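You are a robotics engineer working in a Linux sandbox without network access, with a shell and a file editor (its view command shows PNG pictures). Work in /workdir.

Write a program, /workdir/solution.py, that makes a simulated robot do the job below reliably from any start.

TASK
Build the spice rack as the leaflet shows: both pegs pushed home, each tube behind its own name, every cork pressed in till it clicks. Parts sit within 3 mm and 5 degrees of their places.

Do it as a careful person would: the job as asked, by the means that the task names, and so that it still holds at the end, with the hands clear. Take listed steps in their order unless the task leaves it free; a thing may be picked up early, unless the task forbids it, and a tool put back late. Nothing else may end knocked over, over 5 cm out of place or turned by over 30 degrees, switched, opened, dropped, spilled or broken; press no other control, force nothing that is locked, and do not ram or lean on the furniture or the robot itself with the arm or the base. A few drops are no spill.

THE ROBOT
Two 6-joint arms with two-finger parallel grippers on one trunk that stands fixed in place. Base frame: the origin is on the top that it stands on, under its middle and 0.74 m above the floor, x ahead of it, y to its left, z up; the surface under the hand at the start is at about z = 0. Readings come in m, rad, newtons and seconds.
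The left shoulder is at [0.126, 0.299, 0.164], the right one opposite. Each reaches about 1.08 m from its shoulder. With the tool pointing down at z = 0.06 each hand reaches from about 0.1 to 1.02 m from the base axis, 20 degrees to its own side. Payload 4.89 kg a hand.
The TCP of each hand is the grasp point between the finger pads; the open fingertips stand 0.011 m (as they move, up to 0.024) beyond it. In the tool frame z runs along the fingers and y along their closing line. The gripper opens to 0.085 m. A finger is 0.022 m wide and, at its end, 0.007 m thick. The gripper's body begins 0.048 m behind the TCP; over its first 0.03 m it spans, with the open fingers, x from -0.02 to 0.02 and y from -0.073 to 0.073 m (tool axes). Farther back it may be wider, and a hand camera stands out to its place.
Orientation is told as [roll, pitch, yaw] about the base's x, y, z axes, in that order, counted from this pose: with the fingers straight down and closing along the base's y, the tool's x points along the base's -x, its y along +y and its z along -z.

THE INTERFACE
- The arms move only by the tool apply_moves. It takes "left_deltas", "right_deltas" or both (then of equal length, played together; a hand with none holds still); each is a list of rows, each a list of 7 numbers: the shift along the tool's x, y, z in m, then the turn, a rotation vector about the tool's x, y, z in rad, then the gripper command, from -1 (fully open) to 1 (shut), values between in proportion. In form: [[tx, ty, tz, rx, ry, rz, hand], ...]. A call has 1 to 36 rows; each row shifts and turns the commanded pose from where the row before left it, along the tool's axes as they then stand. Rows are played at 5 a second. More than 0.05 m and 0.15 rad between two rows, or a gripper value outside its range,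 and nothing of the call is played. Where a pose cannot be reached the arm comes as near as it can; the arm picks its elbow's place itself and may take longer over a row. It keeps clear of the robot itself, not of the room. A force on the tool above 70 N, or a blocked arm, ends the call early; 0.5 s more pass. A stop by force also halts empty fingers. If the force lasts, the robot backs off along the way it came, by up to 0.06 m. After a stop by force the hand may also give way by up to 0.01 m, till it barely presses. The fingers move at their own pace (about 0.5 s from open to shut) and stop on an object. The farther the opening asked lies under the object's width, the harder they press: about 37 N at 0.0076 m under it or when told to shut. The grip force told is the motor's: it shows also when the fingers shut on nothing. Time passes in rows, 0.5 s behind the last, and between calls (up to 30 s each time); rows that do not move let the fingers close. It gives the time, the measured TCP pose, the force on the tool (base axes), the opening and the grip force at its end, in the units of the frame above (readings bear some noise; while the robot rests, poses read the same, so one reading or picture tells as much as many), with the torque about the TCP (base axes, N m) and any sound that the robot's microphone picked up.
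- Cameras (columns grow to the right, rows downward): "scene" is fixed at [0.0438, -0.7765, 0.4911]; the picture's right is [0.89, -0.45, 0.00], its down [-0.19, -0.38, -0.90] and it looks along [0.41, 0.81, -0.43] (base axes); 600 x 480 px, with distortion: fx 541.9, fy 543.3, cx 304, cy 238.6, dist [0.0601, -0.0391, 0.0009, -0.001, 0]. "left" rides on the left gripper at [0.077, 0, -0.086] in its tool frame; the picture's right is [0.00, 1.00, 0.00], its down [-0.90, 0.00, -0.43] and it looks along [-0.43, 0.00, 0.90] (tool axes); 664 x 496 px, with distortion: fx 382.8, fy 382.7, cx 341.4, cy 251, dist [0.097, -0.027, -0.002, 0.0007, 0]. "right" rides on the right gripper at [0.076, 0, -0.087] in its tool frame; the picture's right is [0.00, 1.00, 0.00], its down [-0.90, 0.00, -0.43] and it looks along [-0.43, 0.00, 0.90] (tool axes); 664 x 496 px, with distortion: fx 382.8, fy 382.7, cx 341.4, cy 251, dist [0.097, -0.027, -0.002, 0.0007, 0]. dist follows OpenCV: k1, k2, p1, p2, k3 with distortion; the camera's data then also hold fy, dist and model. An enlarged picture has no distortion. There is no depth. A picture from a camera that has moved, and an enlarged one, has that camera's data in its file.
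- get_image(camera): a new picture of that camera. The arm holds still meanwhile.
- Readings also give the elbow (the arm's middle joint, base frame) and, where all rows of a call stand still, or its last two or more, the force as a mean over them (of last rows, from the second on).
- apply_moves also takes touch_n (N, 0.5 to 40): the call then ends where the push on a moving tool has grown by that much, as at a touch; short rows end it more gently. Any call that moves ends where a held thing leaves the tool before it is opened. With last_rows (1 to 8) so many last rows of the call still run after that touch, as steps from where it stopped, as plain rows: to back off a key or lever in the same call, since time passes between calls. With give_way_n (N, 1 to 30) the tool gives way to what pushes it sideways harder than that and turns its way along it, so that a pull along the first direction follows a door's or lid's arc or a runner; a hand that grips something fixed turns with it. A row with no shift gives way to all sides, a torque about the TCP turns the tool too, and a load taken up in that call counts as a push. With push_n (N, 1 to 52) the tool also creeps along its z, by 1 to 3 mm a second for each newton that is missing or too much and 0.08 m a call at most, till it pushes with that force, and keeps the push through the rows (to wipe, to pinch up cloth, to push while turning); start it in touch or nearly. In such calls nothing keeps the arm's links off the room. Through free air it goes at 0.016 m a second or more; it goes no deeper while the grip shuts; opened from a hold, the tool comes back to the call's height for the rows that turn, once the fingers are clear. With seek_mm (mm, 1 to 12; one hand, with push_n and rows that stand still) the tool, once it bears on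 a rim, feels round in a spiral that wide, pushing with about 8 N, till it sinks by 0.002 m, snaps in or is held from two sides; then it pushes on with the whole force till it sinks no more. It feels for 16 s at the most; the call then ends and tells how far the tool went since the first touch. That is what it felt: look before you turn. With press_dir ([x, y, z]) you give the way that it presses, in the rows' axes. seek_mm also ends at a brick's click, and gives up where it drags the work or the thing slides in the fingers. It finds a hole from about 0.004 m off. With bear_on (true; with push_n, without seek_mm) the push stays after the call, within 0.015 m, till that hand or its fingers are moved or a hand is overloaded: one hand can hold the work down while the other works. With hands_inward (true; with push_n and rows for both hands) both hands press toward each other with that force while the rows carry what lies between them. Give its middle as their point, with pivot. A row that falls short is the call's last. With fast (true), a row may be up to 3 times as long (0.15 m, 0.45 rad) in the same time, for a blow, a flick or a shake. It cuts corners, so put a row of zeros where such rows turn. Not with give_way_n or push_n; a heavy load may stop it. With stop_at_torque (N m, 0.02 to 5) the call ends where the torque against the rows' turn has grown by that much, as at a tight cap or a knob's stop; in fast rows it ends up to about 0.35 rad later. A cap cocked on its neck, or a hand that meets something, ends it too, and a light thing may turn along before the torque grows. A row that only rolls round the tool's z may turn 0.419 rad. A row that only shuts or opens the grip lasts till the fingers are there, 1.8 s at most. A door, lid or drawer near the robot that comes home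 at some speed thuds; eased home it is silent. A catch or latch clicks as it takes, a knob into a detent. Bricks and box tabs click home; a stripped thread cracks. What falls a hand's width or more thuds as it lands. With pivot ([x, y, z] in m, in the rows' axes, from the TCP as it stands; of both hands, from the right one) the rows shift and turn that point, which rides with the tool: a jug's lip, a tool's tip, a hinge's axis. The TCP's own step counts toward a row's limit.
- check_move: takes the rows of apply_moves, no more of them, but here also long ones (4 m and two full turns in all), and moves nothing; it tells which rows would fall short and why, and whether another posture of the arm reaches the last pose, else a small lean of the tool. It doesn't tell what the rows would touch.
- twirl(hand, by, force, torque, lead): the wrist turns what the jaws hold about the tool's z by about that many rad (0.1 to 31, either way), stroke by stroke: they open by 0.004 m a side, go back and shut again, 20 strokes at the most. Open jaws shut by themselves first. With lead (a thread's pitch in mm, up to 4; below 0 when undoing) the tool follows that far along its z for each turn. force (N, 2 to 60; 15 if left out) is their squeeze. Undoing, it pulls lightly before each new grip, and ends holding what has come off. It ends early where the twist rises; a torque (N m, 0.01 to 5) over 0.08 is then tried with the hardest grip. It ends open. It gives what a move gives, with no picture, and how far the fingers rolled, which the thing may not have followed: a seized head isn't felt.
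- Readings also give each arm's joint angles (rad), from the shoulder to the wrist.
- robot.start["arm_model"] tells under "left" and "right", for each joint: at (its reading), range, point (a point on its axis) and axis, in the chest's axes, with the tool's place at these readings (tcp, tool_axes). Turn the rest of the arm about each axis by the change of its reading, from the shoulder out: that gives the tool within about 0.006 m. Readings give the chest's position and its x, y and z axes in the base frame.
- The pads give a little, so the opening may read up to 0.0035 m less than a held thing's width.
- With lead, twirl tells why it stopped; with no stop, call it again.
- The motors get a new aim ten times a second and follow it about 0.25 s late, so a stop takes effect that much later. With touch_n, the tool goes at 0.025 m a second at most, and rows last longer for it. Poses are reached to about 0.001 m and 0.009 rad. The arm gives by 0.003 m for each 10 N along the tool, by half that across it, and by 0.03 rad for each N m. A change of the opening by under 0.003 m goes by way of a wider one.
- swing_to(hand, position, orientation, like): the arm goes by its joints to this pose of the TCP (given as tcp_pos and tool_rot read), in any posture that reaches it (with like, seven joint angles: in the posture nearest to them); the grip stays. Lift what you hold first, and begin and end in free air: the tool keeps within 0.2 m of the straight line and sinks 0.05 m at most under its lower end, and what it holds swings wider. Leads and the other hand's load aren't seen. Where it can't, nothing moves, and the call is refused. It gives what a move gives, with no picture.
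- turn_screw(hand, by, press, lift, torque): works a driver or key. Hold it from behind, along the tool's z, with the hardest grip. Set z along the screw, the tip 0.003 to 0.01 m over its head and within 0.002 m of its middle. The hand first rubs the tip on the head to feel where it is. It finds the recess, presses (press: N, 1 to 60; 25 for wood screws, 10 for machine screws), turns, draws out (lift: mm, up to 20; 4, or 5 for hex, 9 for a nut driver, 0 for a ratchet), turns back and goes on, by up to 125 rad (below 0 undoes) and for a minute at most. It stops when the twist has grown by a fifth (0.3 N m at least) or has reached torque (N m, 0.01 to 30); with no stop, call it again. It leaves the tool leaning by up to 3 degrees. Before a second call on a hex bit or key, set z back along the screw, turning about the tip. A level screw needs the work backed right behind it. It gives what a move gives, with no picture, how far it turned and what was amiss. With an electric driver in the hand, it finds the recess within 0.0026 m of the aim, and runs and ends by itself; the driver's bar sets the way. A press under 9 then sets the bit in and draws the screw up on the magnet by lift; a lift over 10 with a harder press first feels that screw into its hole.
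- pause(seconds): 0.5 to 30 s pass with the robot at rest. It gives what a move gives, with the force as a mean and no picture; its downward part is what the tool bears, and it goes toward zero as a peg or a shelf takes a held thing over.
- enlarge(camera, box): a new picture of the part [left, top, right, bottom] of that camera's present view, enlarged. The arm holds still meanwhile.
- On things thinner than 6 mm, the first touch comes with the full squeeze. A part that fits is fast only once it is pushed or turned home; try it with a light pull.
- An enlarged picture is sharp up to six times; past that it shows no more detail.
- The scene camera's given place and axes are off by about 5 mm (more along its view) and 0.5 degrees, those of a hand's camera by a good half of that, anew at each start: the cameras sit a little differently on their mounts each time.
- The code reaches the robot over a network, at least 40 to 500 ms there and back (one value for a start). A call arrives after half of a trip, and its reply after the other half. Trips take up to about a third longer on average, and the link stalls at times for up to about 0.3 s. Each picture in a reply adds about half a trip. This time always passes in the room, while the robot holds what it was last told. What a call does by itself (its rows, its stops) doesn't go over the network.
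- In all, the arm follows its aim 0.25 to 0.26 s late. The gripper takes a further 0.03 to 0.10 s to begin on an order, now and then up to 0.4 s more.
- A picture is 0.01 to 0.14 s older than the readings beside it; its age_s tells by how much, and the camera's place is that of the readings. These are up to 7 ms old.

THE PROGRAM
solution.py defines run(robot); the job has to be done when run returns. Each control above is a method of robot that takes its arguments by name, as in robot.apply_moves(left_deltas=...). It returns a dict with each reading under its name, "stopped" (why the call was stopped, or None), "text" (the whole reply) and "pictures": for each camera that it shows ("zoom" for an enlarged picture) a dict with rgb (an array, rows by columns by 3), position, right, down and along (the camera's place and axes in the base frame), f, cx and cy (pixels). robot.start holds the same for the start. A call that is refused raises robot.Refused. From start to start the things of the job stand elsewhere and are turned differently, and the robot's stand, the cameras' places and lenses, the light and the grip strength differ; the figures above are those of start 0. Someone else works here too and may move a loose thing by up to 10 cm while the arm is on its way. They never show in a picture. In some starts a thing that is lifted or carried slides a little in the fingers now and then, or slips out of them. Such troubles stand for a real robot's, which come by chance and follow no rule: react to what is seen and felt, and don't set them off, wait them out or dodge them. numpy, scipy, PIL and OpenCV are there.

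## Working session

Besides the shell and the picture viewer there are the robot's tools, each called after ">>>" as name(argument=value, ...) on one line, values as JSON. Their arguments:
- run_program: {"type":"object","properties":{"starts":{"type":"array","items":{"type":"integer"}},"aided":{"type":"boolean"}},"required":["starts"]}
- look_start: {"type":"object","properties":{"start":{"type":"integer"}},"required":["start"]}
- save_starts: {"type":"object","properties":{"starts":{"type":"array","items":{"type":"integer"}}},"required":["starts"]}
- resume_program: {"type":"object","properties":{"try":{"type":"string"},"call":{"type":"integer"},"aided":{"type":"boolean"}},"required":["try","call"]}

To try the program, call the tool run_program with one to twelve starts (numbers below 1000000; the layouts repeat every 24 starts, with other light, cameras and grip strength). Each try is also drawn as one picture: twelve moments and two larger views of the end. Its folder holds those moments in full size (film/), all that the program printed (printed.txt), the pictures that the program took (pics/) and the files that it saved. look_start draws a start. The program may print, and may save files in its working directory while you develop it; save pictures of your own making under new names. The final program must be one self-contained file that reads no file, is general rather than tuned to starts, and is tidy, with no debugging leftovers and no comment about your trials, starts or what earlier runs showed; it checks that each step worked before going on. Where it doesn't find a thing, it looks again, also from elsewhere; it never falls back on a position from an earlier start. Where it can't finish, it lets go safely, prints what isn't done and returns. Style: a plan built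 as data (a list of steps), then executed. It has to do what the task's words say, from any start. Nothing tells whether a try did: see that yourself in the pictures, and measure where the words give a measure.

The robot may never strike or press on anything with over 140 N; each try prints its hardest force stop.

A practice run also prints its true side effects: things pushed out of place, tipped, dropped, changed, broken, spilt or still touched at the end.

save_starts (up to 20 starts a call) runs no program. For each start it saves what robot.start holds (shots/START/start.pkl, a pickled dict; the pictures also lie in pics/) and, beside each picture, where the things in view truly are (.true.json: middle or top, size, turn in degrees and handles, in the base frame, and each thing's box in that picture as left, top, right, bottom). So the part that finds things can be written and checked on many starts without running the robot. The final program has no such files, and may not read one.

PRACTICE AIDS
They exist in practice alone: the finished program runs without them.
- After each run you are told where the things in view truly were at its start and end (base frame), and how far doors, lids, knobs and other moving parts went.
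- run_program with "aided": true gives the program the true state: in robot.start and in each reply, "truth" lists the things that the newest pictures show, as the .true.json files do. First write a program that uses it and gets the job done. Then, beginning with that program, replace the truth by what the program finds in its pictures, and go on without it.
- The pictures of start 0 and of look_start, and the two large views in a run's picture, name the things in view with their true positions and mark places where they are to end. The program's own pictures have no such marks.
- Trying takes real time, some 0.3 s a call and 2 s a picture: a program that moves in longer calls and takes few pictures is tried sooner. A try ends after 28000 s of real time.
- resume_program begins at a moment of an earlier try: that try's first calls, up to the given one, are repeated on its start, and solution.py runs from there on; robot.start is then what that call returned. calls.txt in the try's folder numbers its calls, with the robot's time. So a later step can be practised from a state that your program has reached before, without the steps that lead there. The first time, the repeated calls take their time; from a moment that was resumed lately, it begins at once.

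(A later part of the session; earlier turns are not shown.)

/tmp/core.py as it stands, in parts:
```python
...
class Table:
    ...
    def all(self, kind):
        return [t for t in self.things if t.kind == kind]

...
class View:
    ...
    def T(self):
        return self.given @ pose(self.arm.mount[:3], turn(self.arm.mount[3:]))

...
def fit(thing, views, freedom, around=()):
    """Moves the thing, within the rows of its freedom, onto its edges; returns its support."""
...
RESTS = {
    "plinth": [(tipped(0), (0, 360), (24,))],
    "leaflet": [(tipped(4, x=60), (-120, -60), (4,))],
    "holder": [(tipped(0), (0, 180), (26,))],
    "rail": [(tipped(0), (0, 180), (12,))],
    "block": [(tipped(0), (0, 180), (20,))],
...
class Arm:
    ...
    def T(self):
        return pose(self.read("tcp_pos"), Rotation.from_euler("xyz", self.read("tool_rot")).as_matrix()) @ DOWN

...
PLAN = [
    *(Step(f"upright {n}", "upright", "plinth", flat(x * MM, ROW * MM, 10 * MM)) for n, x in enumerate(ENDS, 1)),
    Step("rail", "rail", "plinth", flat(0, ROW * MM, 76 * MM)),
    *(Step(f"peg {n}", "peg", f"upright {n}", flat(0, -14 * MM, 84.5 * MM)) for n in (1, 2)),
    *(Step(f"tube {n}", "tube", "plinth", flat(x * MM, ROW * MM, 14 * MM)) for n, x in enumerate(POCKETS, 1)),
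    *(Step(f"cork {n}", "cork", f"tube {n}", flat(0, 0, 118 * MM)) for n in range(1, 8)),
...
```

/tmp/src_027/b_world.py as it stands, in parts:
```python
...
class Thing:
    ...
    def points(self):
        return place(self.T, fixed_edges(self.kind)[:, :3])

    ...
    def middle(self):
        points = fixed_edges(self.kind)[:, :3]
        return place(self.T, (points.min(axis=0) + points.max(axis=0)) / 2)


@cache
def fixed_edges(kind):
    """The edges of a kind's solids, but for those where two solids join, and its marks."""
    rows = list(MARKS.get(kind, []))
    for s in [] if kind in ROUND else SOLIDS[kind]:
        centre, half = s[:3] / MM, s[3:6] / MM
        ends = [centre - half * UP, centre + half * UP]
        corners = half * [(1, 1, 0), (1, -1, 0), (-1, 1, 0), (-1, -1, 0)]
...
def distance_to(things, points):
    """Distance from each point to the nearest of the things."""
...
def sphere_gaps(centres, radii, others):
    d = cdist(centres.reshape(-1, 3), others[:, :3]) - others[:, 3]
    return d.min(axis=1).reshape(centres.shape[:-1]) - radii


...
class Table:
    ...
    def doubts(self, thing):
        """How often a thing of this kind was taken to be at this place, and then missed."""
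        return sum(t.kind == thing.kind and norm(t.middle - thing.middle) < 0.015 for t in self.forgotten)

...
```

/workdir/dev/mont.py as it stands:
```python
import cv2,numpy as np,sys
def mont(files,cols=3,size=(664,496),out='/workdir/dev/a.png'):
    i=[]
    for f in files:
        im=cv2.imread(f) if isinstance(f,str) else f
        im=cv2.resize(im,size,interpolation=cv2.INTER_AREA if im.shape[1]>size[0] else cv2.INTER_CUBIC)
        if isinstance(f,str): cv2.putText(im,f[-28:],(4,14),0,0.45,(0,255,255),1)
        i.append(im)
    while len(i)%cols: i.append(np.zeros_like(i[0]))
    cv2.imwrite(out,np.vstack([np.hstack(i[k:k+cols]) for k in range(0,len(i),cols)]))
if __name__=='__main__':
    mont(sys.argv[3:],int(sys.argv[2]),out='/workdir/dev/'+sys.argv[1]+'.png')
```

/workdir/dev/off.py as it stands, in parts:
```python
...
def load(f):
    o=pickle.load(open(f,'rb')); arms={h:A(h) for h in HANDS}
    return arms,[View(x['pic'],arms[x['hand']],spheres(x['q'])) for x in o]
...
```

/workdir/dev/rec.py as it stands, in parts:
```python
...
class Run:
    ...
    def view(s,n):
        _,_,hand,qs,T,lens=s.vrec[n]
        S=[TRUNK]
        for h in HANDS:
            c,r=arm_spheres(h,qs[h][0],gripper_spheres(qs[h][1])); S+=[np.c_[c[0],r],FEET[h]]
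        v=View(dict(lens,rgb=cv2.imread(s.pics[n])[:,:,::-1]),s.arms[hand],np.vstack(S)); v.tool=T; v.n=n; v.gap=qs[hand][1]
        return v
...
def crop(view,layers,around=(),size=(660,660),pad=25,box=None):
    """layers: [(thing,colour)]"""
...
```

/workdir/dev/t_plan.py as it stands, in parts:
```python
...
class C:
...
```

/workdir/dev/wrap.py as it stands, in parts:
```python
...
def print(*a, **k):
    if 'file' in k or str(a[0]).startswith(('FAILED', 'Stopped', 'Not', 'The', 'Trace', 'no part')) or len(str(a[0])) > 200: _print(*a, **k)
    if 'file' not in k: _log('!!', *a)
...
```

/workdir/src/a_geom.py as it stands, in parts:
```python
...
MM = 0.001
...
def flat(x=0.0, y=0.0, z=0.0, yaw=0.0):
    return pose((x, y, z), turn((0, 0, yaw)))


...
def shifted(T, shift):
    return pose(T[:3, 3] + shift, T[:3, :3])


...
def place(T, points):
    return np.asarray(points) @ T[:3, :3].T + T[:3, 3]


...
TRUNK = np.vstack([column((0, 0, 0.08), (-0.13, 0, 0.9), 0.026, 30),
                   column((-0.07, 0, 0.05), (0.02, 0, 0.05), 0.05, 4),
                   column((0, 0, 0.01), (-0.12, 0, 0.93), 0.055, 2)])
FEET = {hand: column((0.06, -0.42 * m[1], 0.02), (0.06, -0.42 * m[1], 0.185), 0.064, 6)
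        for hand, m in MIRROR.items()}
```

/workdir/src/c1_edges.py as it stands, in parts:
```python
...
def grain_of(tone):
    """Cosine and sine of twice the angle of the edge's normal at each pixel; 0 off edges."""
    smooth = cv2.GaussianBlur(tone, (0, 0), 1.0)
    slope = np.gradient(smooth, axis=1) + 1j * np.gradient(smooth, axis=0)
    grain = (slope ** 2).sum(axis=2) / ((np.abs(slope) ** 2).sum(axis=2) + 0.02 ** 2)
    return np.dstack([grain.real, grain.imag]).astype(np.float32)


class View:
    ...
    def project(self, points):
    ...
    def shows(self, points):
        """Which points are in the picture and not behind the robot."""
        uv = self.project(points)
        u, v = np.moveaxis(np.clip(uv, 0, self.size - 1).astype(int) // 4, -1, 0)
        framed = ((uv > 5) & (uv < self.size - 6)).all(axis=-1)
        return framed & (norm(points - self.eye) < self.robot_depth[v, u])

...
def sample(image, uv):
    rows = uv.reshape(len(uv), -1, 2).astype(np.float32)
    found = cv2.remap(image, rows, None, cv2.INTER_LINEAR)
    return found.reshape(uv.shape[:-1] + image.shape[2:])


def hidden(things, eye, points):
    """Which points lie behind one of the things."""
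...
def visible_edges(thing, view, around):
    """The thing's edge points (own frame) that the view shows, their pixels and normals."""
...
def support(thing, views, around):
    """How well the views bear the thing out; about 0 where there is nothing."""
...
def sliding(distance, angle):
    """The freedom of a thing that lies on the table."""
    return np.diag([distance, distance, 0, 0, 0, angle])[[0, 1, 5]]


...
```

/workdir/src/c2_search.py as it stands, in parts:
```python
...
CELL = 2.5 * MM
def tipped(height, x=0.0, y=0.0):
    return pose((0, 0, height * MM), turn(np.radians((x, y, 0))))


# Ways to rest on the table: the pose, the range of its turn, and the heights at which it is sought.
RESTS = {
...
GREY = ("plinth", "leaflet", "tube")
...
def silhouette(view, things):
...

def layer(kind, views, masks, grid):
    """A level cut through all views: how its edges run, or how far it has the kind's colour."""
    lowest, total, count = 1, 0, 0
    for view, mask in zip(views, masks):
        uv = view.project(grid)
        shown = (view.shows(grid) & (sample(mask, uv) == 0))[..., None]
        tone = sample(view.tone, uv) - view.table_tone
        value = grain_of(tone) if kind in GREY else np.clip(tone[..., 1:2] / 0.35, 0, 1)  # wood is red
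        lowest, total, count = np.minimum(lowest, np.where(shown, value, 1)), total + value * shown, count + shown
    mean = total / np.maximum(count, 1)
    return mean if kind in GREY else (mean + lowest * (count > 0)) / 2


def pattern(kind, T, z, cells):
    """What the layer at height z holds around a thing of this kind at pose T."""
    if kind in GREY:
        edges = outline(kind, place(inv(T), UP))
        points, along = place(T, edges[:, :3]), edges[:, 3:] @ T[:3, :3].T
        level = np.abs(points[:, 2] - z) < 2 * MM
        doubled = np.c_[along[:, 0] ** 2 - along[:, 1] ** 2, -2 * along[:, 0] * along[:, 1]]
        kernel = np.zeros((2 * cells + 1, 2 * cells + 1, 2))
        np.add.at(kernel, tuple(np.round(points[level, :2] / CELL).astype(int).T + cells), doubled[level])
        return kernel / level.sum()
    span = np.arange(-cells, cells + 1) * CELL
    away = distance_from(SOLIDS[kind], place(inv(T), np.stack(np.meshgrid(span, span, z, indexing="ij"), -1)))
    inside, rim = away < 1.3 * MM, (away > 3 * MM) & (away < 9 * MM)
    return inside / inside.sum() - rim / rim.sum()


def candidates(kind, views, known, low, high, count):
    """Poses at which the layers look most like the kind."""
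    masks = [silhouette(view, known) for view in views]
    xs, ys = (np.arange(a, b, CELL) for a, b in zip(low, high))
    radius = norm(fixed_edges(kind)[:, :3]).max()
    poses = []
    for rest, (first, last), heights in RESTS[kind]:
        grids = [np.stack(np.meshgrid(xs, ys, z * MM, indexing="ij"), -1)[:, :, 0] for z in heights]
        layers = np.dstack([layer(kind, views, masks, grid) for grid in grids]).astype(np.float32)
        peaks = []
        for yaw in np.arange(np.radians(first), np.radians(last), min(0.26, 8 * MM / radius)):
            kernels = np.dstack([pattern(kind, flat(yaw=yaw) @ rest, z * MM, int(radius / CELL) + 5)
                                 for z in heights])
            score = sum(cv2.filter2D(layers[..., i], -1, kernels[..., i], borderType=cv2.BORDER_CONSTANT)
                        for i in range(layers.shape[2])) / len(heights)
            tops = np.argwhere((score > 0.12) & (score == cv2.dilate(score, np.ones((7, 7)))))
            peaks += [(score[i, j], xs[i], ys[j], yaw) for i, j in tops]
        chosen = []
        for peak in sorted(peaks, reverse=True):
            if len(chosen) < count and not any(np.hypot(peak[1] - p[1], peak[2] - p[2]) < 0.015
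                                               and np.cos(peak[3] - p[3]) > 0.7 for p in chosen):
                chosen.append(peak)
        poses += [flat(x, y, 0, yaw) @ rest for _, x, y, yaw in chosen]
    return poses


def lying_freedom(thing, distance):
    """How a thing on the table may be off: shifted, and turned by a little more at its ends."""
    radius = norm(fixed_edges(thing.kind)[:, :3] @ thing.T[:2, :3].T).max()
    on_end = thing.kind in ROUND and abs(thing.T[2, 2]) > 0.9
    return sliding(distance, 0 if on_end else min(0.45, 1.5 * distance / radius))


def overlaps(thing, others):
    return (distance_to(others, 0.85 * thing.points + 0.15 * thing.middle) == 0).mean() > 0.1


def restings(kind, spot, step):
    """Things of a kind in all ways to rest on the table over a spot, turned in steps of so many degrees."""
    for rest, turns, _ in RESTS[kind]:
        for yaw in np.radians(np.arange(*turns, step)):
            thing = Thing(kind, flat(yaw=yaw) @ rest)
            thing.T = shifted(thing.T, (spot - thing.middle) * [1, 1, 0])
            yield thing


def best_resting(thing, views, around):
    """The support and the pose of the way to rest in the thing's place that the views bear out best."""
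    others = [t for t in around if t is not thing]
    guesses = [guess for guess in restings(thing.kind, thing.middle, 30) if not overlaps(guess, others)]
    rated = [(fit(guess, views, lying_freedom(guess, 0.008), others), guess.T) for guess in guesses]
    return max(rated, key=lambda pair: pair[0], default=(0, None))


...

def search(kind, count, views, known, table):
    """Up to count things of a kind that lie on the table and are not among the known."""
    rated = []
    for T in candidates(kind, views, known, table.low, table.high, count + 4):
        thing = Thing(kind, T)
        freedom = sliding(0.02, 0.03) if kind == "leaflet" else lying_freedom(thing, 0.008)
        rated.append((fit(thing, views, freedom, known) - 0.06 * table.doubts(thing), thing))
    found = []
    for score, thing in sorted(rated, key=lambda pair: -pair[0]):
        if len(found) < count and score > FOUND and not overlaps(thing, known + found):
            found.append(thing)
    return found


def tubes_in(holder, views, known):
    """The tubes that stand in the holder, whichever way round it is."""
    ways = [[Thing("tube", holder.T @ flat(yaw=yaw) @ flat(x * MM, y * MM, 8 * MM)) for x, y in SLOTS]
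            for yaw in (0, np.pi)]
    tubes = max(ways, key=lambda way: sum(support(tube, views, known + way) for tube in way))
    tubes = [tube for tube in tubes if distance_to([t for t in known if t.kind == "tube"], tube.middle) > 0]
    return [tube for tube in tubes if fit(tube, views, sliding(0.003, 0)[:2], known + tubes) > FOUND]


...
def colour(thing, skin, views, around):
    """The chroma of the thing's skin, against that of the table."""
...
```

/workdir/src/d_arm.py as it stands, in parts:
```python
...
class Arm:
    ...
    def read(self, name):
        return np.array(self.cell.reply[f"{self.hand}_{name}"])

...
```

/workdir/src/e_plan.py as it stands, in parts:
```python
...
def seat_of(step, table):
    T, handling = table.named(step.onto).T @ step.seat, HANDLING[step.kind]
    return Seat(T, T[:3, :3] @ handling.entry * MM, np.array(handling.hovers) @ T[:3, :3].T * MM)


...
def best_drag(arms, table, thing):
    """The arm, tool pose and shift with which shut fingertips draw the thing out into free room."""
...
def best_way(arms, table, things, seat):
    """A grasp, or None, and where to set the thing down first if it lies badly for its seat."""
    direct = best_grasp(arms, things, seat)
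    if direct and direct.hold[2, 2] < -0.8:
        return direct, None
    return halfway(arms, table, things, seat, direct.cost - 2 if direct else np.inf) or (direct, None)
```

```bash
cd /workdir; cat > dev/t_drop.py <<'E'
"""planner on randomly dropped parts: t_drop.py KIND N SEED [near]"""
import sys; args=sys.argv[1:]; sys.argv=sys.argv[:1]
exec(open('/workdir/dev/t_plan.py').read().split('def sim')[0])
import glob,re
kind,n,seed=args[0],int(args[1]),int(args[2]); near=len(args)>3
rng=np.random.default_rng(seed); S=[int(re.findall(r'\d+',f)[0]) for f in sorted(glob.glob('/tmp/found*.pkl'))]
res=Counter()
for k in range(n):
    s=S[rng.integers(len(S))]
    F=pickle.load(open(f'/tmp/found{s}.pkl','rb')); c=C(); tb=c.table; tb.things=[Thing(*t) for t in F['things']]; tb.low,tb.high=F['low'],F['high']
    tb.things[0].name='plinth'; steps=[st for st in PLAN if st.kind==kind]; stop=steps[rng.integers(len(steps))]
    for st in PLAN:
        L=[t for t in tb.all(st.kind) if not t.built]
        if st is stop: break
        L[0].T=seat_of(st,tb).T; L[0].built=True; L[0].name=st.name
    th=L[0]; seat=seat_of(st,tb); p0=th.middle; ri=rng.integers(len(RESTS[kind]))
    while True:
        u=rng.uniform(); p=(p0*u+seat.T[:3,3]*(1-u))[:2]+rng.normal(0,.07,2)
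        th.T=flat(*p,0,rng.uniform(0,6.28))@RESTS[kind][ri][0]
        d=distance_to([t for t in tb.things if t is not th],th.points).min()
        if d>0 and (d<.012 or not near) and (p>tb.low+.02).all() and (p<tb.high-.03).all() and sphere_gaps(th.points,0,np.vstack([TRUNK,*FEET.values()])).min()>0: break
    t0=time.time(); out=''; T0=th.T; r='loop'
    for hop in range(3):
        g,rp=best_way(c.arms,tb,[th],seat)
        if g is None:
            try: a,T,w=best_drag(c.arms,tb,th); out+=' drag'; th.T=shifted(th.T,w); continue
            except Trouble: r='none'; break
        out+=f' {g.arm.hand[0]}{g.cost:.1f}/{np.degrees(np.arccos(np.clip(-g.hold[2,2],-1,1))):.0f}w{g.width*1e3:.0f}'
        if rp is None: r='drag' if 'drag' in out else 'ok'; break
        th.T=rp.T@g.spin
    res[r]+=1
    if r!='ok' or '-v' in args or time.time()-t0>40: print(s,st.name,ri,(T0[:2,3]*1e3).round(),f'd{d*1e3:.0f}','%.0fs'%(time.time()-t0),out,r,flush=True)
print(res)
E
ls /tmp/found*.pkl | wc -l; (timeout 550 python3 dev/t_drop.py peg 24 1 near -v > /tmp/o1 2>&1 &  timeout 550 python3 dev/t_drop.py cork 24 1 near -v > /tmp/o2 2>&1; wait); cat /tmp/o1 /tmp/o2
```

```text
23
20 peg 2 1 [146. 294.] d9 1s  none
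8 peg 1 1 [351. 263.] d10 1s  l5.9/45w16 r0.7/0w16 ok
19 peg 2 0 [ 386. -101.] d10 0s  l2.7/15w16 ok
4 peg 1 1 [331. 111.] d10 3s  l6.8/90w8 l5.8/45w16 r0.6/0w16 ok
20 peg 2 0 [276. 101.] d12 0s  r0.9/0w16 ok
34 peg 1 0 [358.  87.] d10 2s  drag l0.7/0w16 drag
16 peg 2 0 [324. -62.] d8 1s  r4.9/30w16 ok
5 peg 1 0 [354. 220.] d6 2s  drag r0.6/0w16 drag
7 peg 2 0 [342.  62.] d5 0s  l0.7/0w16 ok
17 peg 2 0 [295. 118.] d7 0s  l0.7/0w16 ok
21 peg 1 1 [507.  57.] d10 2s  l4.5/90w8 r5.8/45w16 r0.8/0w16 ok
8 peg 2 0 [220. -47.] d3 2s  r2.2/0w8 l0.6/0w16 ok
21 peg 1 0 [517.  40.] d0 0s  r1.2/8w16 ok
3 peg 2 1 [524. 146.] d1 2s  l4.6/90w8 l5.6/45w16 l0.6/0w16 ok
18 peg 2 0 [284. 153.] d8 0s  l0.5/0w16 ok
20 peg 1 0 [470.  32.] d10 0s  l0.6/0w16 ok
1 peg 2 1 [182. 171.] d6 2s  l4.6/90w8 l5.6/45w16 l0.6/0w16 ok
35 peg 1 0 [390. 188.] d3 2s  l3.0/8w8 l0.7/0w16 ok
34 peg 1 0 [525. 311.] d9 2s  l2.9/8w8 l0.7/0w16 ok
19 peg 1 0 [377. 215.] d3 0s  l1.3/8w16 ok
22 peg 2 1 [193.  68.] d11 2s  r4.7/90w8 l5.7/45w16 l0.6/0w16 ok
22 peg 1 0 [238. 323.] d4 2s  drag r1.1/0w16 drag
5 peg 1 0 [360. 314.] d11 1s  l3.4/15w16 ok
22 peg 1 1 [191. 152.] d9 2s  l4.6/90w8 l5.7/45w16 r0.9/0w16 ok
Counter({'ok': 20, 'drag': 3, 'none': 1})
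20 cork 4 3 [120.  81.] d5 7s  drag drag r2.9/30w26 drag
8 cork 2 3 [220. 106.] d1 9s  drag r3.4/90w26 l3.5/45w26 loop
13 cork 3 3 [250.  68.] d9 8s  drag r6.2/45w26 l0.2/0w26 drag
17 cork 4 3 [311. -67.] d0 9s  drag l3.5/90w26 l3.4/45w26 loop
35 cork 5 1 [ 333. -104.] d2 2s  r4.3/135w26 r3.6/45w26 l0.2/0w26 ok
18 cork 7 3 [ 231. -108.] d8 6s  r3.5/90w26 l3.4/45w26 r0.2/0w26 ok
19 cork 1 2 [386. 132.] d10 4s  l3.2/90w26 l3.4/45w26 r0.2/0w26 ok
13 cork 2 2 [352. 117.] d8 1s  l3.5/45w26 l0.2/0w26 ok
9 cork 4 0 [150.   7.] d4 11s  drag l1.8/0w26 drag
19 cork 4 0 [245.  17.] d3 1s  r1.0/8w26 ok
3 cork 6 1 [ 377. -173.] d5 2s  r4.7/135w26 l3.4/45w26 r0.2/0w26 ok
0 cork 3 2 [231.  15.] d10 4s  l2.0/90w26 l3.4/45w26 r0.2/0w26 ok
9 cork 2 0 [160. 149.] d6 0s  r1.0/8w26 ok
13 cork 1 2 [161.  76.] d4 5s  l2.2/90w26 r3.5/45w26 l0.2/0w26 ok
7 cork 6 2 [ 513. -123.] d5 4s  l2.0/90w26 l3.4/45w26 r0.2/0w26 ok
35 cork 2 1 [ 246. -278.] d2 4s  l7.0/135w26 r3.5/45w26 r0.2/0w26 ok
4 cork 7 1 [ 223. -136.] d8 2s  l4.2/135w26 l3.4/45w26 l0.2/0w26 ok
18 cork 1 2 [ 171. -266.] d8 1s  l3.5/45w26 r0.2/0w26 ok
14 cork 5 1 [ 566. -119.] d5 2s  r4.2/135w26 l3.4/45w26 r0.2/0w26 ok
8 cork 2 3 [244.  93.] d0 6s  drag l3.4/45w26 r0.2/0w26 drag
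3 cork 2 3 [ 206. -174.] d8 9s  drag l3.6/90w26 l3.4/45w26 loop
14 cork 7 0 [360.   9.] d3 1s  r1.6/15w26 ok
7 cork 1 2 [190.  29.] d5 7s  r6.2/135w26 l3.5/45w26 r0.2/0w26 ok
12 cork 3 1 [352. -15.] d5 2s  r4.3/135w26 r3.5/45w26 r0.2/0w26 ok
Counter({'ok': 17, 'drag': 4, 'loop': 3})
```

```bash
cd /workdir; grep -n "INJECT\|^stock\|^==\|^!!\|fallen_in" runs/027_start162/log.txt | sed -n '18,75p' | cut -c1-170 | sed "s/'plinth.*'peg': 2, //"; ls runs/027_start162 runs/027_start162/film
```

```text
278:stock {'cork': 7} [  20. -596.] [746. 592.]
307:== tube 7 call 367 t=717
323:== cork 1 call 387 t=759
343:== cork 2 call 407 t=792
363:== cork 3 call 427 t=823
368:!! INJECT cork 3 row 16/20 at [204.  18. 218.]
370:!! cork 3: the cork slipped out of the fingers
376:stock {'cork': 6} [  20. -596.] [746. 592.]
381:   fallen_in []
401:== cork 4 call 469 t=901
406:!! INJECT cork 4 row 8/18 at [ 177. -196.  229.]
408:!! cork 4: the cork slipped out of the fingers
413:stock {'cork': 4} [  20. -596.] [746. 592.]
418:   fallen_in []
438:== cork 5 call 511 t=975
443:stock {'cork': 5} [  20. -596.] [746. 592.]
448:   fallen_in []
453:!! cork 5: the cork could not be gripped where it lay, and was drawn out
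455:stock {'cork': 5} [  20. -596.] [746. 592.]
460:   fallen_in []
465:!! cork 5: the cork could not be gripped where it lay, and was drawn out
467:stock {'cork': 5} [  20. -596.] [746. 592.]
472:   fallen_in []
477:!! cork 5: the cork could not be gripped where it lay, and was drawn out
479:stock {'cork': 5} [  20. -596.] [746. 592.]
484:   fallen_in []
489:!! cork 5: the cork could not be gripped where it lay, and was drawn out
491:stock {'cork': 4} [  20. -596.] [746. 592.]
496:   fallen_in []
501:stock {'cork': 4} [  20. -596.] [746. 592.]
506:   fallen_in []
511:stock {'cork': 4} [  20. -596.] [746. 592.]
516:   fallen_in []
521:stock {'cork': 4} [  20. -596.] [746. 592.]
526:   fallen_in []
527:!! y", line 1639, in build
runs/027_start162:
calls.txt
film
film.png
log.txt
pics
printed.txt
rec.pkl
solution.py

runs/027_start162/film:
00_0s.png
01_44s.png
02_111s.png
03_159s.png
04_223s.png
05_321s.png
06_445s.png
07_617s.png
08_853s.png
09_999s.png
10_1170s.png
11_1361s.png
```

```bash
cd /workdir; python3 - <<'E'
import sys; sys.path.insert(0,'/workdir/dev')
from rec import *
r=Run('027_start162'); N=max(r.vrec); print(N)
ims=[cv2.imread(r.pics[n]) for n in range(N-7,N+1)]+[cv2.imread(r.dir+'/film/11_1361s.png')]
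mont(ims,3,(664,496))
E
```

```text
129
```

View /workdir/dev/a.png

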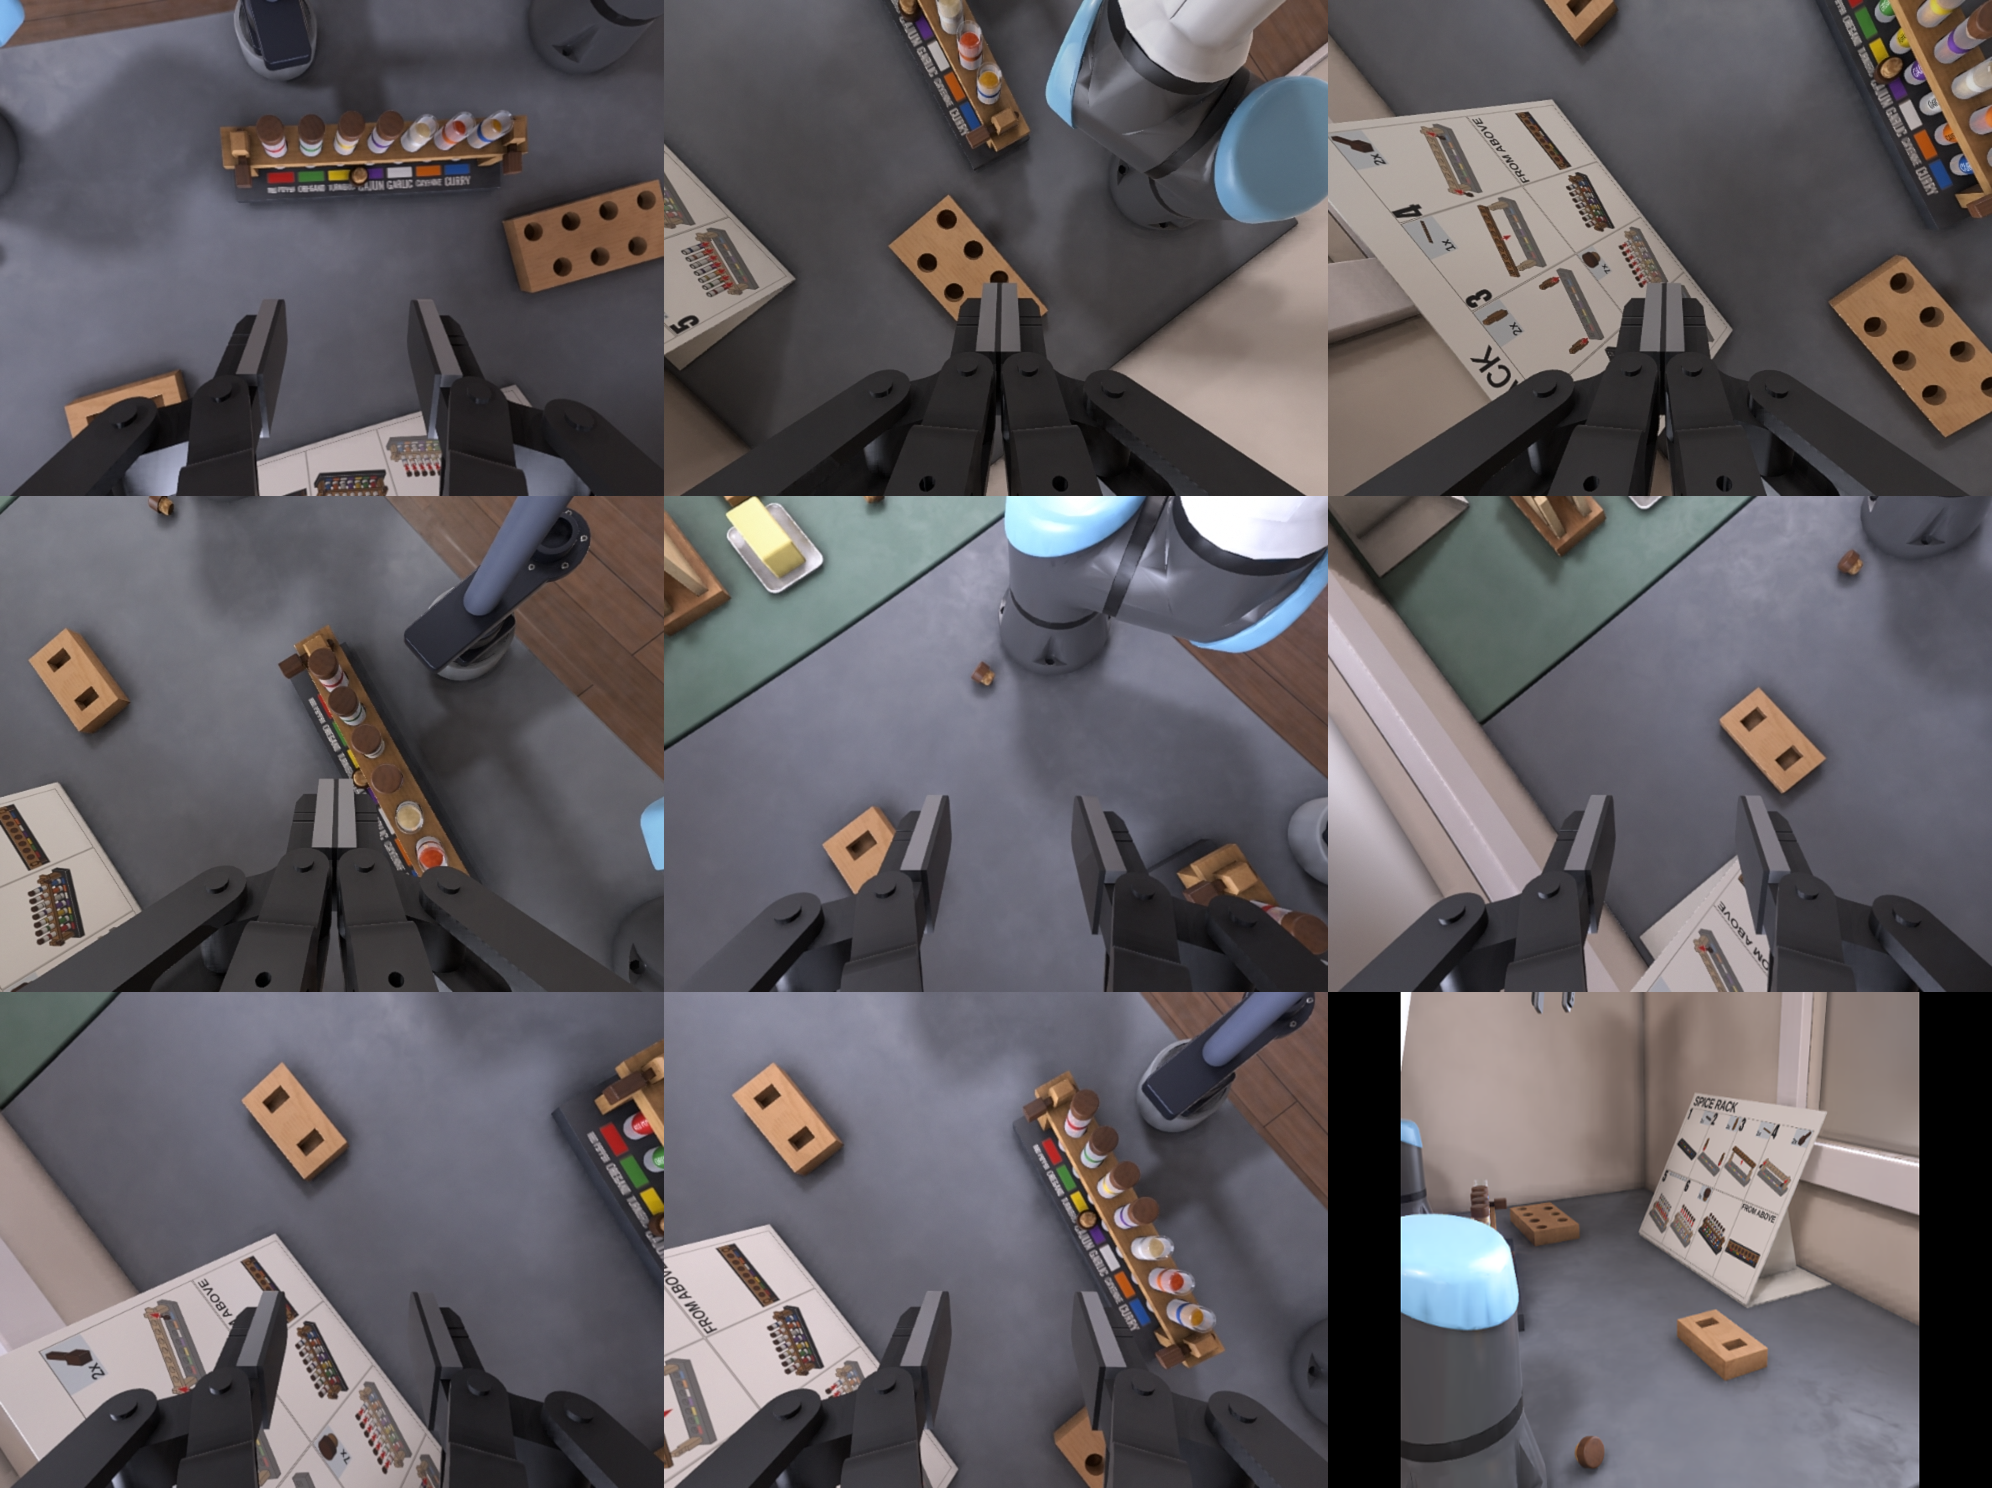

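```bash
cd /workdir; python3 - <<'E'
def sub(f,a,b):
    s=open(f).read(); assert s.count(a)==1,(f,a,s.count(a)); open(f,'w').write(s.replace(a,b))
f='src/c2_search.py'
s=open(f).read()
a=s.index('# Ways to rest on the table'); b=s.index('SLOTS = ')
s=s[:a]+'''# Ways to rest: the pose, the range of its turn, and the heights at which its edges and its wood are sought.
RESTS = {
    "plinth": [(tipped(0), (0, 360), (24,), ())],
    "leaflet": [(tipped(4, x=60), (-120, -60), (4,), ())],
    "holder": [(tipped(0), (0, 180), (28,), (26,))],
    "rail": [(tipped(0), (0, 180), (14,), (12,))],
    "block": [(tipped(0), (0, 180), (22,), (20,))],
    "upright": [(tipped(0), (0, 180), (66, 99), (45, 85)), (tipped(22, x=90), (0, 360), (35, 44), (30,)),
                (tipped(9, y=90), (0, 360), (18,), (16,))],
    "peg": [(tipped(8), (0, 360), (12, 16), (11,)), (tipped(32, x=90), (0, 90), (24, 60), (18, 45))],
    "cork": [(tipped(0), (0, 1), (25,), (22,)), (tipped(25.5, x=180), (0, 1), (13.5, 25.5), (10,)),
             (tipped(12.9, x=90), (0, 360), (13, 24), (15,)), (tipped(7.7, x=67), (0, 360), (14, 24), (15,))],
    "tube": [(tipped(0), (0, 1), (59, 108, 130), ()), (tipped(12.6, x=90), (0, 360), (12.6, 12.6, 24), ())],
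}
PERCHES = ("plinth", "upright", "rail", "holder", "block")  # a dropped part may stay on these
'''+s[b:]
open(f,'w').write(s)
sub(f,'''def layer(kind, views, masks, grid):
    """A level cut through all views: how its edges run, or how far it has the kind's colour."""''','''def layer(views, masks, grid, by_edges):
    """A level cut through all views: how its edges run, or how far it has the colour of wood."""''')
sub(f,"grain_of(tone) if kind in GREY else","grain_of(tone) if by_edges else")
sub(f,"return mean if kind in GREY else","return mean if by_edges else")
sub(f,'''def pattern(kind, T, z, cells):''','''def pattern(kind, T, z, cells, by_edges):''')
sub(f,'''    if kind in GREY:
        edges''','''    if by_edges:
        edges''')
sub(f,'''def candidates(kind, views, known, low, high, count):
    """Poses at which the layers look most like the kind."""
    masks = [silhouette(view, known) for view in views]''','''def candidates(kind, views, known, low, high, count, level=0):
    """Poses, resting at that level, at which the layers look most like the kind."""
    masks = [silhouette(view, [t for t in known if t.top > level + MM]) for view in views]''')
sub(f,'''    for rest, (first, last), heights in RESTS[kind]:
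        grids = [np.stack(np.meshgrid(xs, ys, z * MM, indexing="ij"), -1)[:, :, 0] for z in heights]
        layers = np.dstack([layer(kind, views, masks, grid) for grid in grids]).astype(np.float32)''','''    for rest, (first, last), edges, wood in RESTS[kind]:
        by_edges = level > 0 or not wood
        heights = np.array(edges if by_edges else wood) * MM
        grids = [np.stack(np.meshgrid(xs, ys, level + z, indexing="ij"), -1)[:, :, 0] for z in heights]
        layers = np.dstack([layer(views, masks, grid, by_edges) for grid in grids]).astype(np.float32)''')
sub(f,'''flat(yaw=yaw) @ rest, z * MM, int(radius / CELL) + 5)
                                 for z in heights])''','''flat(yaw=yaw) @ rest, z, int(radius / CELL) + 5, by_edges)
                                 for z in heights])''')
sub(f,"poses += [flat(x, y, 0, yaw) @ rest","poses += [flat(x, y, level, yaw) @ rest")
sub(f,'''def restings(kind, spot, step):
    """Things of a kind in all ways to rest on the table over a spot, turned in steps of so many degrees."""
    for rest, turns, _ in RESTS[kind]:''','''def restings(kind, spot, step):
    """Things of a kind in all ways to rest on a spot, turned in steps of so many degrees."""
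    for rest, turns, *_ in RESTS[kind]:''')
sub(f,'''            thing.T = shifted(thing.T, (spot - thing.middle) * [1, 1, 0])''','''            thing.T = shifted(thing.T, spot - thing.middle * [1, 1, 0])''')
sub(f,'''restings(thing.kind, thing.middle, 30)''','''restings(thing.kind, thing.foot, 30)''')
sub(f,'''def tubes_in(''','''def perched(kind, views, known):
    """Things of a kind, each with its support, that might lie on top of the known ones."""
    for base in [t for t in known if t.kind in PERCHES]:
        low, high = base.points.min(axis=0)[:2] - 0.05, base.points.max(axis=0)[:2] + 0.05
        for T in candidates(kind, views, known, low, high, 8, base.top):
            thing = Thing(kind, T)
            if distance_to([base], thing.foot) < 0.02 and not overlaps(thing, known):
                yield fit(thing, views, lying_freedom(thing, 0.006), known), thing


def tubes_in(''')
sub('src/b_world.py','''        return place(self.T, (points.min(axis=0) + points.max(axis=0)) / 2)
''','''        return place(self.T, (points.min(axis=0) + points.max(axis=0)) / 2)

    @property
    def top(self):
        return self.points[:, 2].max()

    @property
    def foot(self):
        return np.r_[self.middle[:2], self.points[:, 2].min()]
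''')
E
cat > /tmp/tp.py <<'E'
import sys,time; sys.path.insert(0,'/workdir/dev')
from rec import *
def test(name,step,kind,groups):
    r=Run(name); st=[s for s in r.states if s[1]==step][-1]
    for g in groups:
        views=[r.view(n) for n in g]
        known=[Thing(*t) for t in st[3] if t[3] or t[0]!=kind or (kind=='tube' and t[2]!=step)]
        t0=time.time(); res=sorted(perched(kind,views,known),key=lambda p:-p[0])
        print(name,g,len(res),'%.0fs'%(time.time()-t0),*[f'{s:.2f} {(t.middle*1e3).round()} {t.T[2,2]:.1f} |' for s,t in res[:4]])
def groups(name,step):
    L=open(f'/workdir/runs/{name}/log.txt').read().split('== '+step)[1].split('==')[0]
    import re; return [eval(x) for x in dict.fromkeys(re.findall(r'follow_rack \w+ v(\[\d+, \d+, \d+\])',L))]
if __name__=='__main__':
    test('027_start162','cork 4','cork',groups('027_start162','cork 3')+groups('027_start162','cork 4')[:1]+[list(range(122,130))])
    N=max(Run('027_start161').vrec)
    test('027_start161','peg 2','peg',groups('027_start161','peg 2')+[list(range(N-7,N+1))])
    test('027_start164','tube 5','tube',groups('027_start164','tube 5')[:2])
E
python3 /tmp/tp.py
```

```text
027_start162 [74, 75, 76] 98 7s 0.58 [201.  57.  37.] -1.0 | 0.41 [146. -72. 124.] -1.0 | 0.37 [ 386. -291.   35.] -1.0 | 0.33 [325. 267.  41.] -1.0 |
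027_start162 [81, 82, 83] 87 7s 0.51 [202.  57.  37.] -1.0 | 0.43 [146. -82. 124.] -1.0 | 0.37 [ 418. -334.   35.] -1.0 | 0.37 [ 418. -265.   35.] -1.0 |
027_start162 [122, 123, 124, 125, 126, 127, 128, 129] 101 13s 0.59 [200.  58.  37.] -1.0 | 0.35 [325. 432.  41.] 0.0 | 0.34 [388. 353.  41.] -1.0 | 0.32 [133. -90.  36.] 1.0 |
027_start161 [38, 39, 40] 49 4s 0.55 [183. 105.  32.] 1.0 | 0.55 [242. -67. 119.] 1.0 | 0.51 [176. 182.  32.] 1.0 | 0.50 [170.  99.  32.] 1.0 |
027_start161 [56, 57, 58, 59, 60, 61, 62, 63] 55 7s 0.51 [242. -67. 119.] 1.0 | 0.42 [184. 142.  32.] 1.0 | 0.40 [184. 108.  32.] 1.0 | 0.36 [190. 203.  98.] 1.0 |
027_start164 [64, 65, 66] 45 10s 0.79 [336. 355.  95.] 1.0 | 0.53 [219.  96. 103.] 0.0 | 0.45 [223. 197. 103.] 0.0 | 0.45 [209. 171.  37.] 0.0 |
```

```bash
cd /workdir; cat > /tmp/tp2.py <<'E'
exec(open('/tmp/tp.py').read().split("if __name__")[0])
r=Run('027_start161'); st=[s for s in r.states if s[1]=='peg 2'][-1]
views=[r.view(n) for n in (38,39,40)]; known=[Thing(*t) for t in st[3] if t[3] or t[0]!='peg']
res=sorted(perched('peg',views,known),key=lambda p:-p[0])[:4]; ims=[]
for s,t in res:
    print(s,[len(visible_edges(t,v,known)[0]) for v in views],len(fixed_edges('peg')))
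    v=max(views,key=lambda v:len(visible_edges(t,v,known)[0])); ims.append(crop(v,[(t,GREEN)],known,(480,480),pad=20))
mont(ims,4,(480,480))
E
python3 /tmp/tp2.py
```

```text
0.5511100892849471 [131, 146, 15] 170
0.5508347176181805 [132, 147, 132] 170
0.5060627455946213 [0, 135, 0] 170
0.5041177730261619 [128, 150, 47] 170
```

View /workdir/dev/a.png

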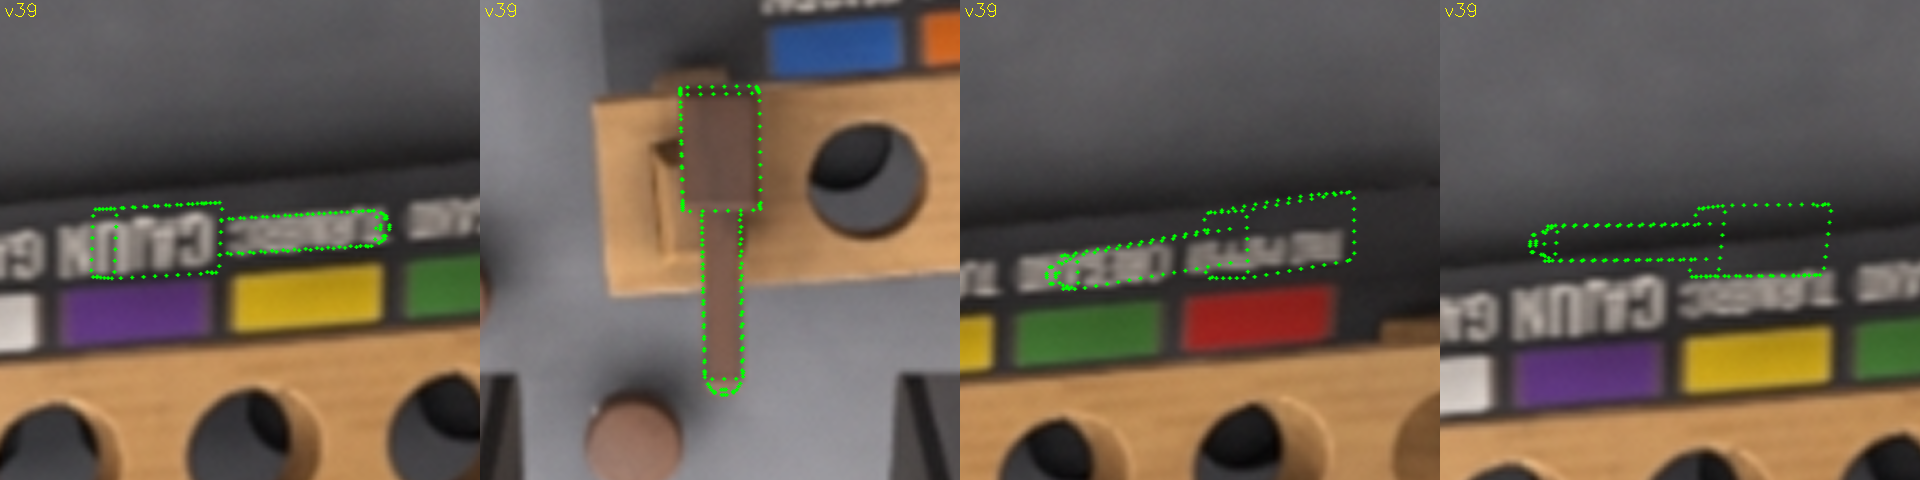

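```bash
cd /workdir; python3 - <<'E'
def sub(f,a,b):
    s=open(f).read(); assert s.count(a)==1,(f,a,s.count(a)); open(f,'w').write(s.replace(a,b))
f='src/c2_search.py'
s=open(f).read()
a=s.index('def perched('); b=s.index('def tubes_in(')
s=s[:a]+s[b:]
open(f,'w').write(s)
sub(f,'''def search(kind, count, views, known, table):
    """Up to count things of a kind that lie on the table and are not among the known."""
    rated = []
    for T in candidates(kind, views, known, table.low, table.high, count + 4):
        thing = Thing(kind, T)
        freedom = sliding(0.02, 0.03) if kind == "leaflet" else lying_freedom(thing, 0.008)
        rated.append((fit(thing, views, freedom, known) - 0.06 * table.doubts(thing), thing))
''','''def woodiness(thing, views, known):
    """The share of the thing that has the colour of wood, where it is seen."""
    points, reds = 0.7 * thing.points + 0.3 * thing.middle, [[0]]
    for view in views:
        red = (sample(view.tone, view.project(points)) - view.table_tone)[:, 1]
        reds.append(red[view.shows(points) & ~hidden(known, view.eye, points)])
    return (np.concatenate(reds) > 0.12).mean()


def perched(kind, views, known):
    """Things of a kind that might lie on top of the known ones."""
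    for base in [t for t in known if t.kind in PERCHES]:
        low, high = base.points.min(axis=0)[:2] - 0.05, base.points.max(axis=0)[:2] + 0.05
        for thing in (Thing(kind, T) for T in candidates(kind, views, known, low, high, 8, base.top)):
            if distance_to([base], thing.foot) < 0.02 and (kind == "tube" or woodiness(thing, views, known) > 0.6):
                yield thing


def search(kind, count, views, known, table):
    """Up to count things of a kind, not among the known, on the table or, once one is lost, on other things."""
    things, rated = [Thing(kind, T) for T in candidates(kind, views, known, table.low, table.high, count + 4)], []
    if any(t.kind == kind for t in table.forgotten):
        things += perched(kind, views, known)
    for thing in things:
        freedom = sliding(0.02, 0.03) if kind == "leaflet" else lying_freedom(thing, 0.008)
        rated.append((fit(thing, views, freedom, known) - 0.06 * table.doubts(thing), thing))
''')
E
cat > /tmp/tp.py <<'E'
import sys,time,re; sys.path.insert(0,'/workdir/dev')
from rec import *
def test(r,name,st,kind,groups):
    for g in groups:
        views=[r.view(n) for n in g]
        known=[Thing(*t) for t in st[3] if t[3] or t[0]!=kind or (kind=='tube' and t[2]!=st[1])]
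        t0=time.time(); res=[(fit(t,views,lying_freedom(t,.008),known),t) for t in perched(kind,views,known)]
        res=sorted([p for p in res if not overlaps(p[1],known) and p[0]>0.4],key=lambda p:-p[0])
        print(name,st[1],g[0],len(res),'%.0fs'%(time.time()-t0),*[f'{s:.2f} {(t.middle*1e3).round()} {t.T[2,2]:.1f} w{woodiness(t,views,known):.1f}|' for s,t in res[:3]],flush=True)
if __name__=='__main__':
  for d in sorted(glob.glob('/workdir/runs/027*')):
    name=d.split('/')[-1]; r=Run(name)
    for part in open(d+'/log.txt').read().split('== ')[1:]:
        step=part.split(' call')[0]
        if 'slipped' in part and step.split()[0] in sys.argv[1:]:
            g=[eval(x) for x in dict.fromkeys(re.findall(r'v(\[\d+, \d+, \d+\])',part.split('slipped')[1]))][:1]
            test(r,name[-3:],[s for s in r.states if s[1]==step][-1],step.split()[0],g)
E
(python3 /tmp/tp.py cork > /tmp/o1 2>&1 & python3 /tmp/tp.py peg upright tube rail > /tmp/o2 2>&1; wait); cat /tmp/o1 /tmp/o2
```

```text
146 cork 1 64 8 7s 0.74 [401. 199.  40.] 1.0 w1.0| 0.60 [458. 221.  40.] 1.0 w1.0| 0.45 [467. 223.  41.] 0.4 w1.0|
146 cork 5 84 3 10s 0.45 [403. 195.  41.] 0.4 w1.0| 0.42 [412. 308.  41.] 0.0 w1.0| 0.42 [397. 184.  40.] 1.0 w1.0|
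159 cork 1 95 0 8s
159 cork 7 117 2 9s 0.53 [329. 108.  37.] -1.0 w0.9| 0.47 [311. -21.  37.] -1.0 w1.0|
162 cork 3 74 2 9s 0.68 [201.  57.  37.] -1.0 w1.0| 0.54 [203. 272.  36.] 1.0 w0.0|
162 cork 4 81 2 6s 0.51 [202.  57.  37.] -1.0 w1.0| 0.43 [146. -81. 124.] -1.0 w1.0|
164 cork 3 88 0 9s
166 cork 2 108 5 9s 0.70 [ 416. -281.   34.] 1.0 w1.0| 0.49 [213. 304.  36.] 1.0 w0.0| 0.46 [ 414. -279.   35.] 0.0 w1.0|
166 cork 3 115 1 7s 0.42 [ 422. -164.   35.] -1.0 w1.0|
167 cork 1 103 0 8s
167 cork 4 116 0 4s
146 peg 1 26 0 3s
146 tube 1 39 3 11s 0.70 [411. 253.  95.] 1.0 w0.9| 0.47 [333. -10.  37.] 0.0 w0.0| 0.46 [333.  -8.  37.] 0.0 w0.0|
/workdir/src/c2_search.py:66: RuntimeWarning: invalid value encountered in divide
  return kernel / level.sum()
157 upright 1 17 4 9s 0.44 [392. 163.  23.] 0.0 w0.9| 0.42 [389. 128.  23.] 0.0 w0.8| 0.40 [390. 124.  23.] 0.0 w0.9|
157 peg 1 38 1 3s 0.50 [ 394. -206.   30.] 1.0 w1.0|
159 peg 2 54 1 3s 0.40 [ 390. -173.   30.] 1.0 w0.9|
159 tube 3 76 6 11s 0.74 [391. 447.  95.] 1.0 w1.0| 0.59 [325. 185. 103.] 0.0 w0.4| 0.54 [327. 207. 157.] 1.0 w0.4|
161 upright 1 17 5 9s 0.44 [395. -24.  23.] 0.0 w0.8| 0.42 [397. -59.  23.] 0.0 w0.8| 0.42 [399. -94.  23.] 0.0 w0.8|
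161 peg 2 38 3 3s 0.55 [242. -67. 119.] 1.0 w1.0| 0.45 [193. 140.  56.] 0.0 w0.8| 0.41 [190. 125.  98.] 1.0 w0.8|
162 peg 1 26 1 3s 0.44 [297. 266.  36.] 1.0 w0.8|
162 tube 6 57 7 12s 0.59 [332. 276.  95.] 1.0 w1.0| 0.55 [200.  27. 103.] 0.0 w0.5| 0.51 [193.  40.  91.] 1.0 w0.9|
164 rail 31 0 2s
164 tube 5 64 8 11s 0.79 [336. 355.  95.] 1.0 w0.6| 0.45 [223. 197. 103.] 0.0 w0.3| 0.45 [209. 171.  37.] 0.0 w0.4|
166 upright 1 17 2 8s 0.42 [358. -17.  23.] 0.0 w0.9| 0.42 [357. -13.  23.] 0.0 w0.9|
166 peg 1 34 0 3s
166 tube 7 75 0 12s
167 upright 2 20 5 9s 0.53 [286. 175.  46.] 0.0 w0.7| 0.46 [384. 180.  23.] 0.0 w0.9| 0.46 [384. 106.  23.] 0.0 w0.8|
167 tube 4 87 1 8s 0.68 [423. 495.  95.] 1.0 w0.7|
```

```bash
cd /workdir; cat > /tmp/tp2.py <<'E'
exec(open('/tmp/tp.py').read().split("if __name__")[0])
ims=[]
for name,step,g,k in (('146','cork 1',64,2),('166','cork 2',108,2),('159','cork 7',117,1),('162','cork 3',74,2),('157','peg 1',38,1)):
    r=Run('027_start'+name); st=[s for s in r.states if s[1]==step][-1]; kind=step.split()[0]
    views=[r.view(n) for n in (g,g+1,g+2)]; known=[Thing(*t) for t in st[3] if t[3] or t[0]!=kind]
    res=[(fit(t,views,lying_freedom(t,.008),known),t) for t in perched(kind,views,known)]
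    res=sorted([p for p in res if not overlaps(p[1],known)],key=lambda p:-p[0])[:k]
    for s,t in res:
        print(name,round(s,2),[len(visible_edges(t,v,known)[0]) for v in views],[round(support(t,[v],known),2) for v in views])
        v=max(views,key=lambda v:len(visible_edges(t,v,known)[0])); ims.append(crop(v,[(t,GREEN)],known,(400,400),pad=25))
mont(ims,4,(400,400))
E
python3 /tmp/tp2.py
```

```text
146 0.74 [46, 2, 0] [0.74, 0.16, 0.0]
146 0.6 [47, 0, 0] [0.6, 0.0, 0.0]
166 0.7 [8, 57, 0] [0.36, 0.7, 0.0]
166 0.49 [0, 28, 0] [0.0, 0.49, 0.0]
159 0.53 [0, 30, 0] [0.0, 0.53, 0.0]
162 0.68 [40, 26, 47] [0.58, 0.62, 0.6]
162 0.54 [0, 14, 0] [0.0, 0.54, 0.0]
157 0.5 [18, 93, 0] [0.34, 0.5, 0.0]
```

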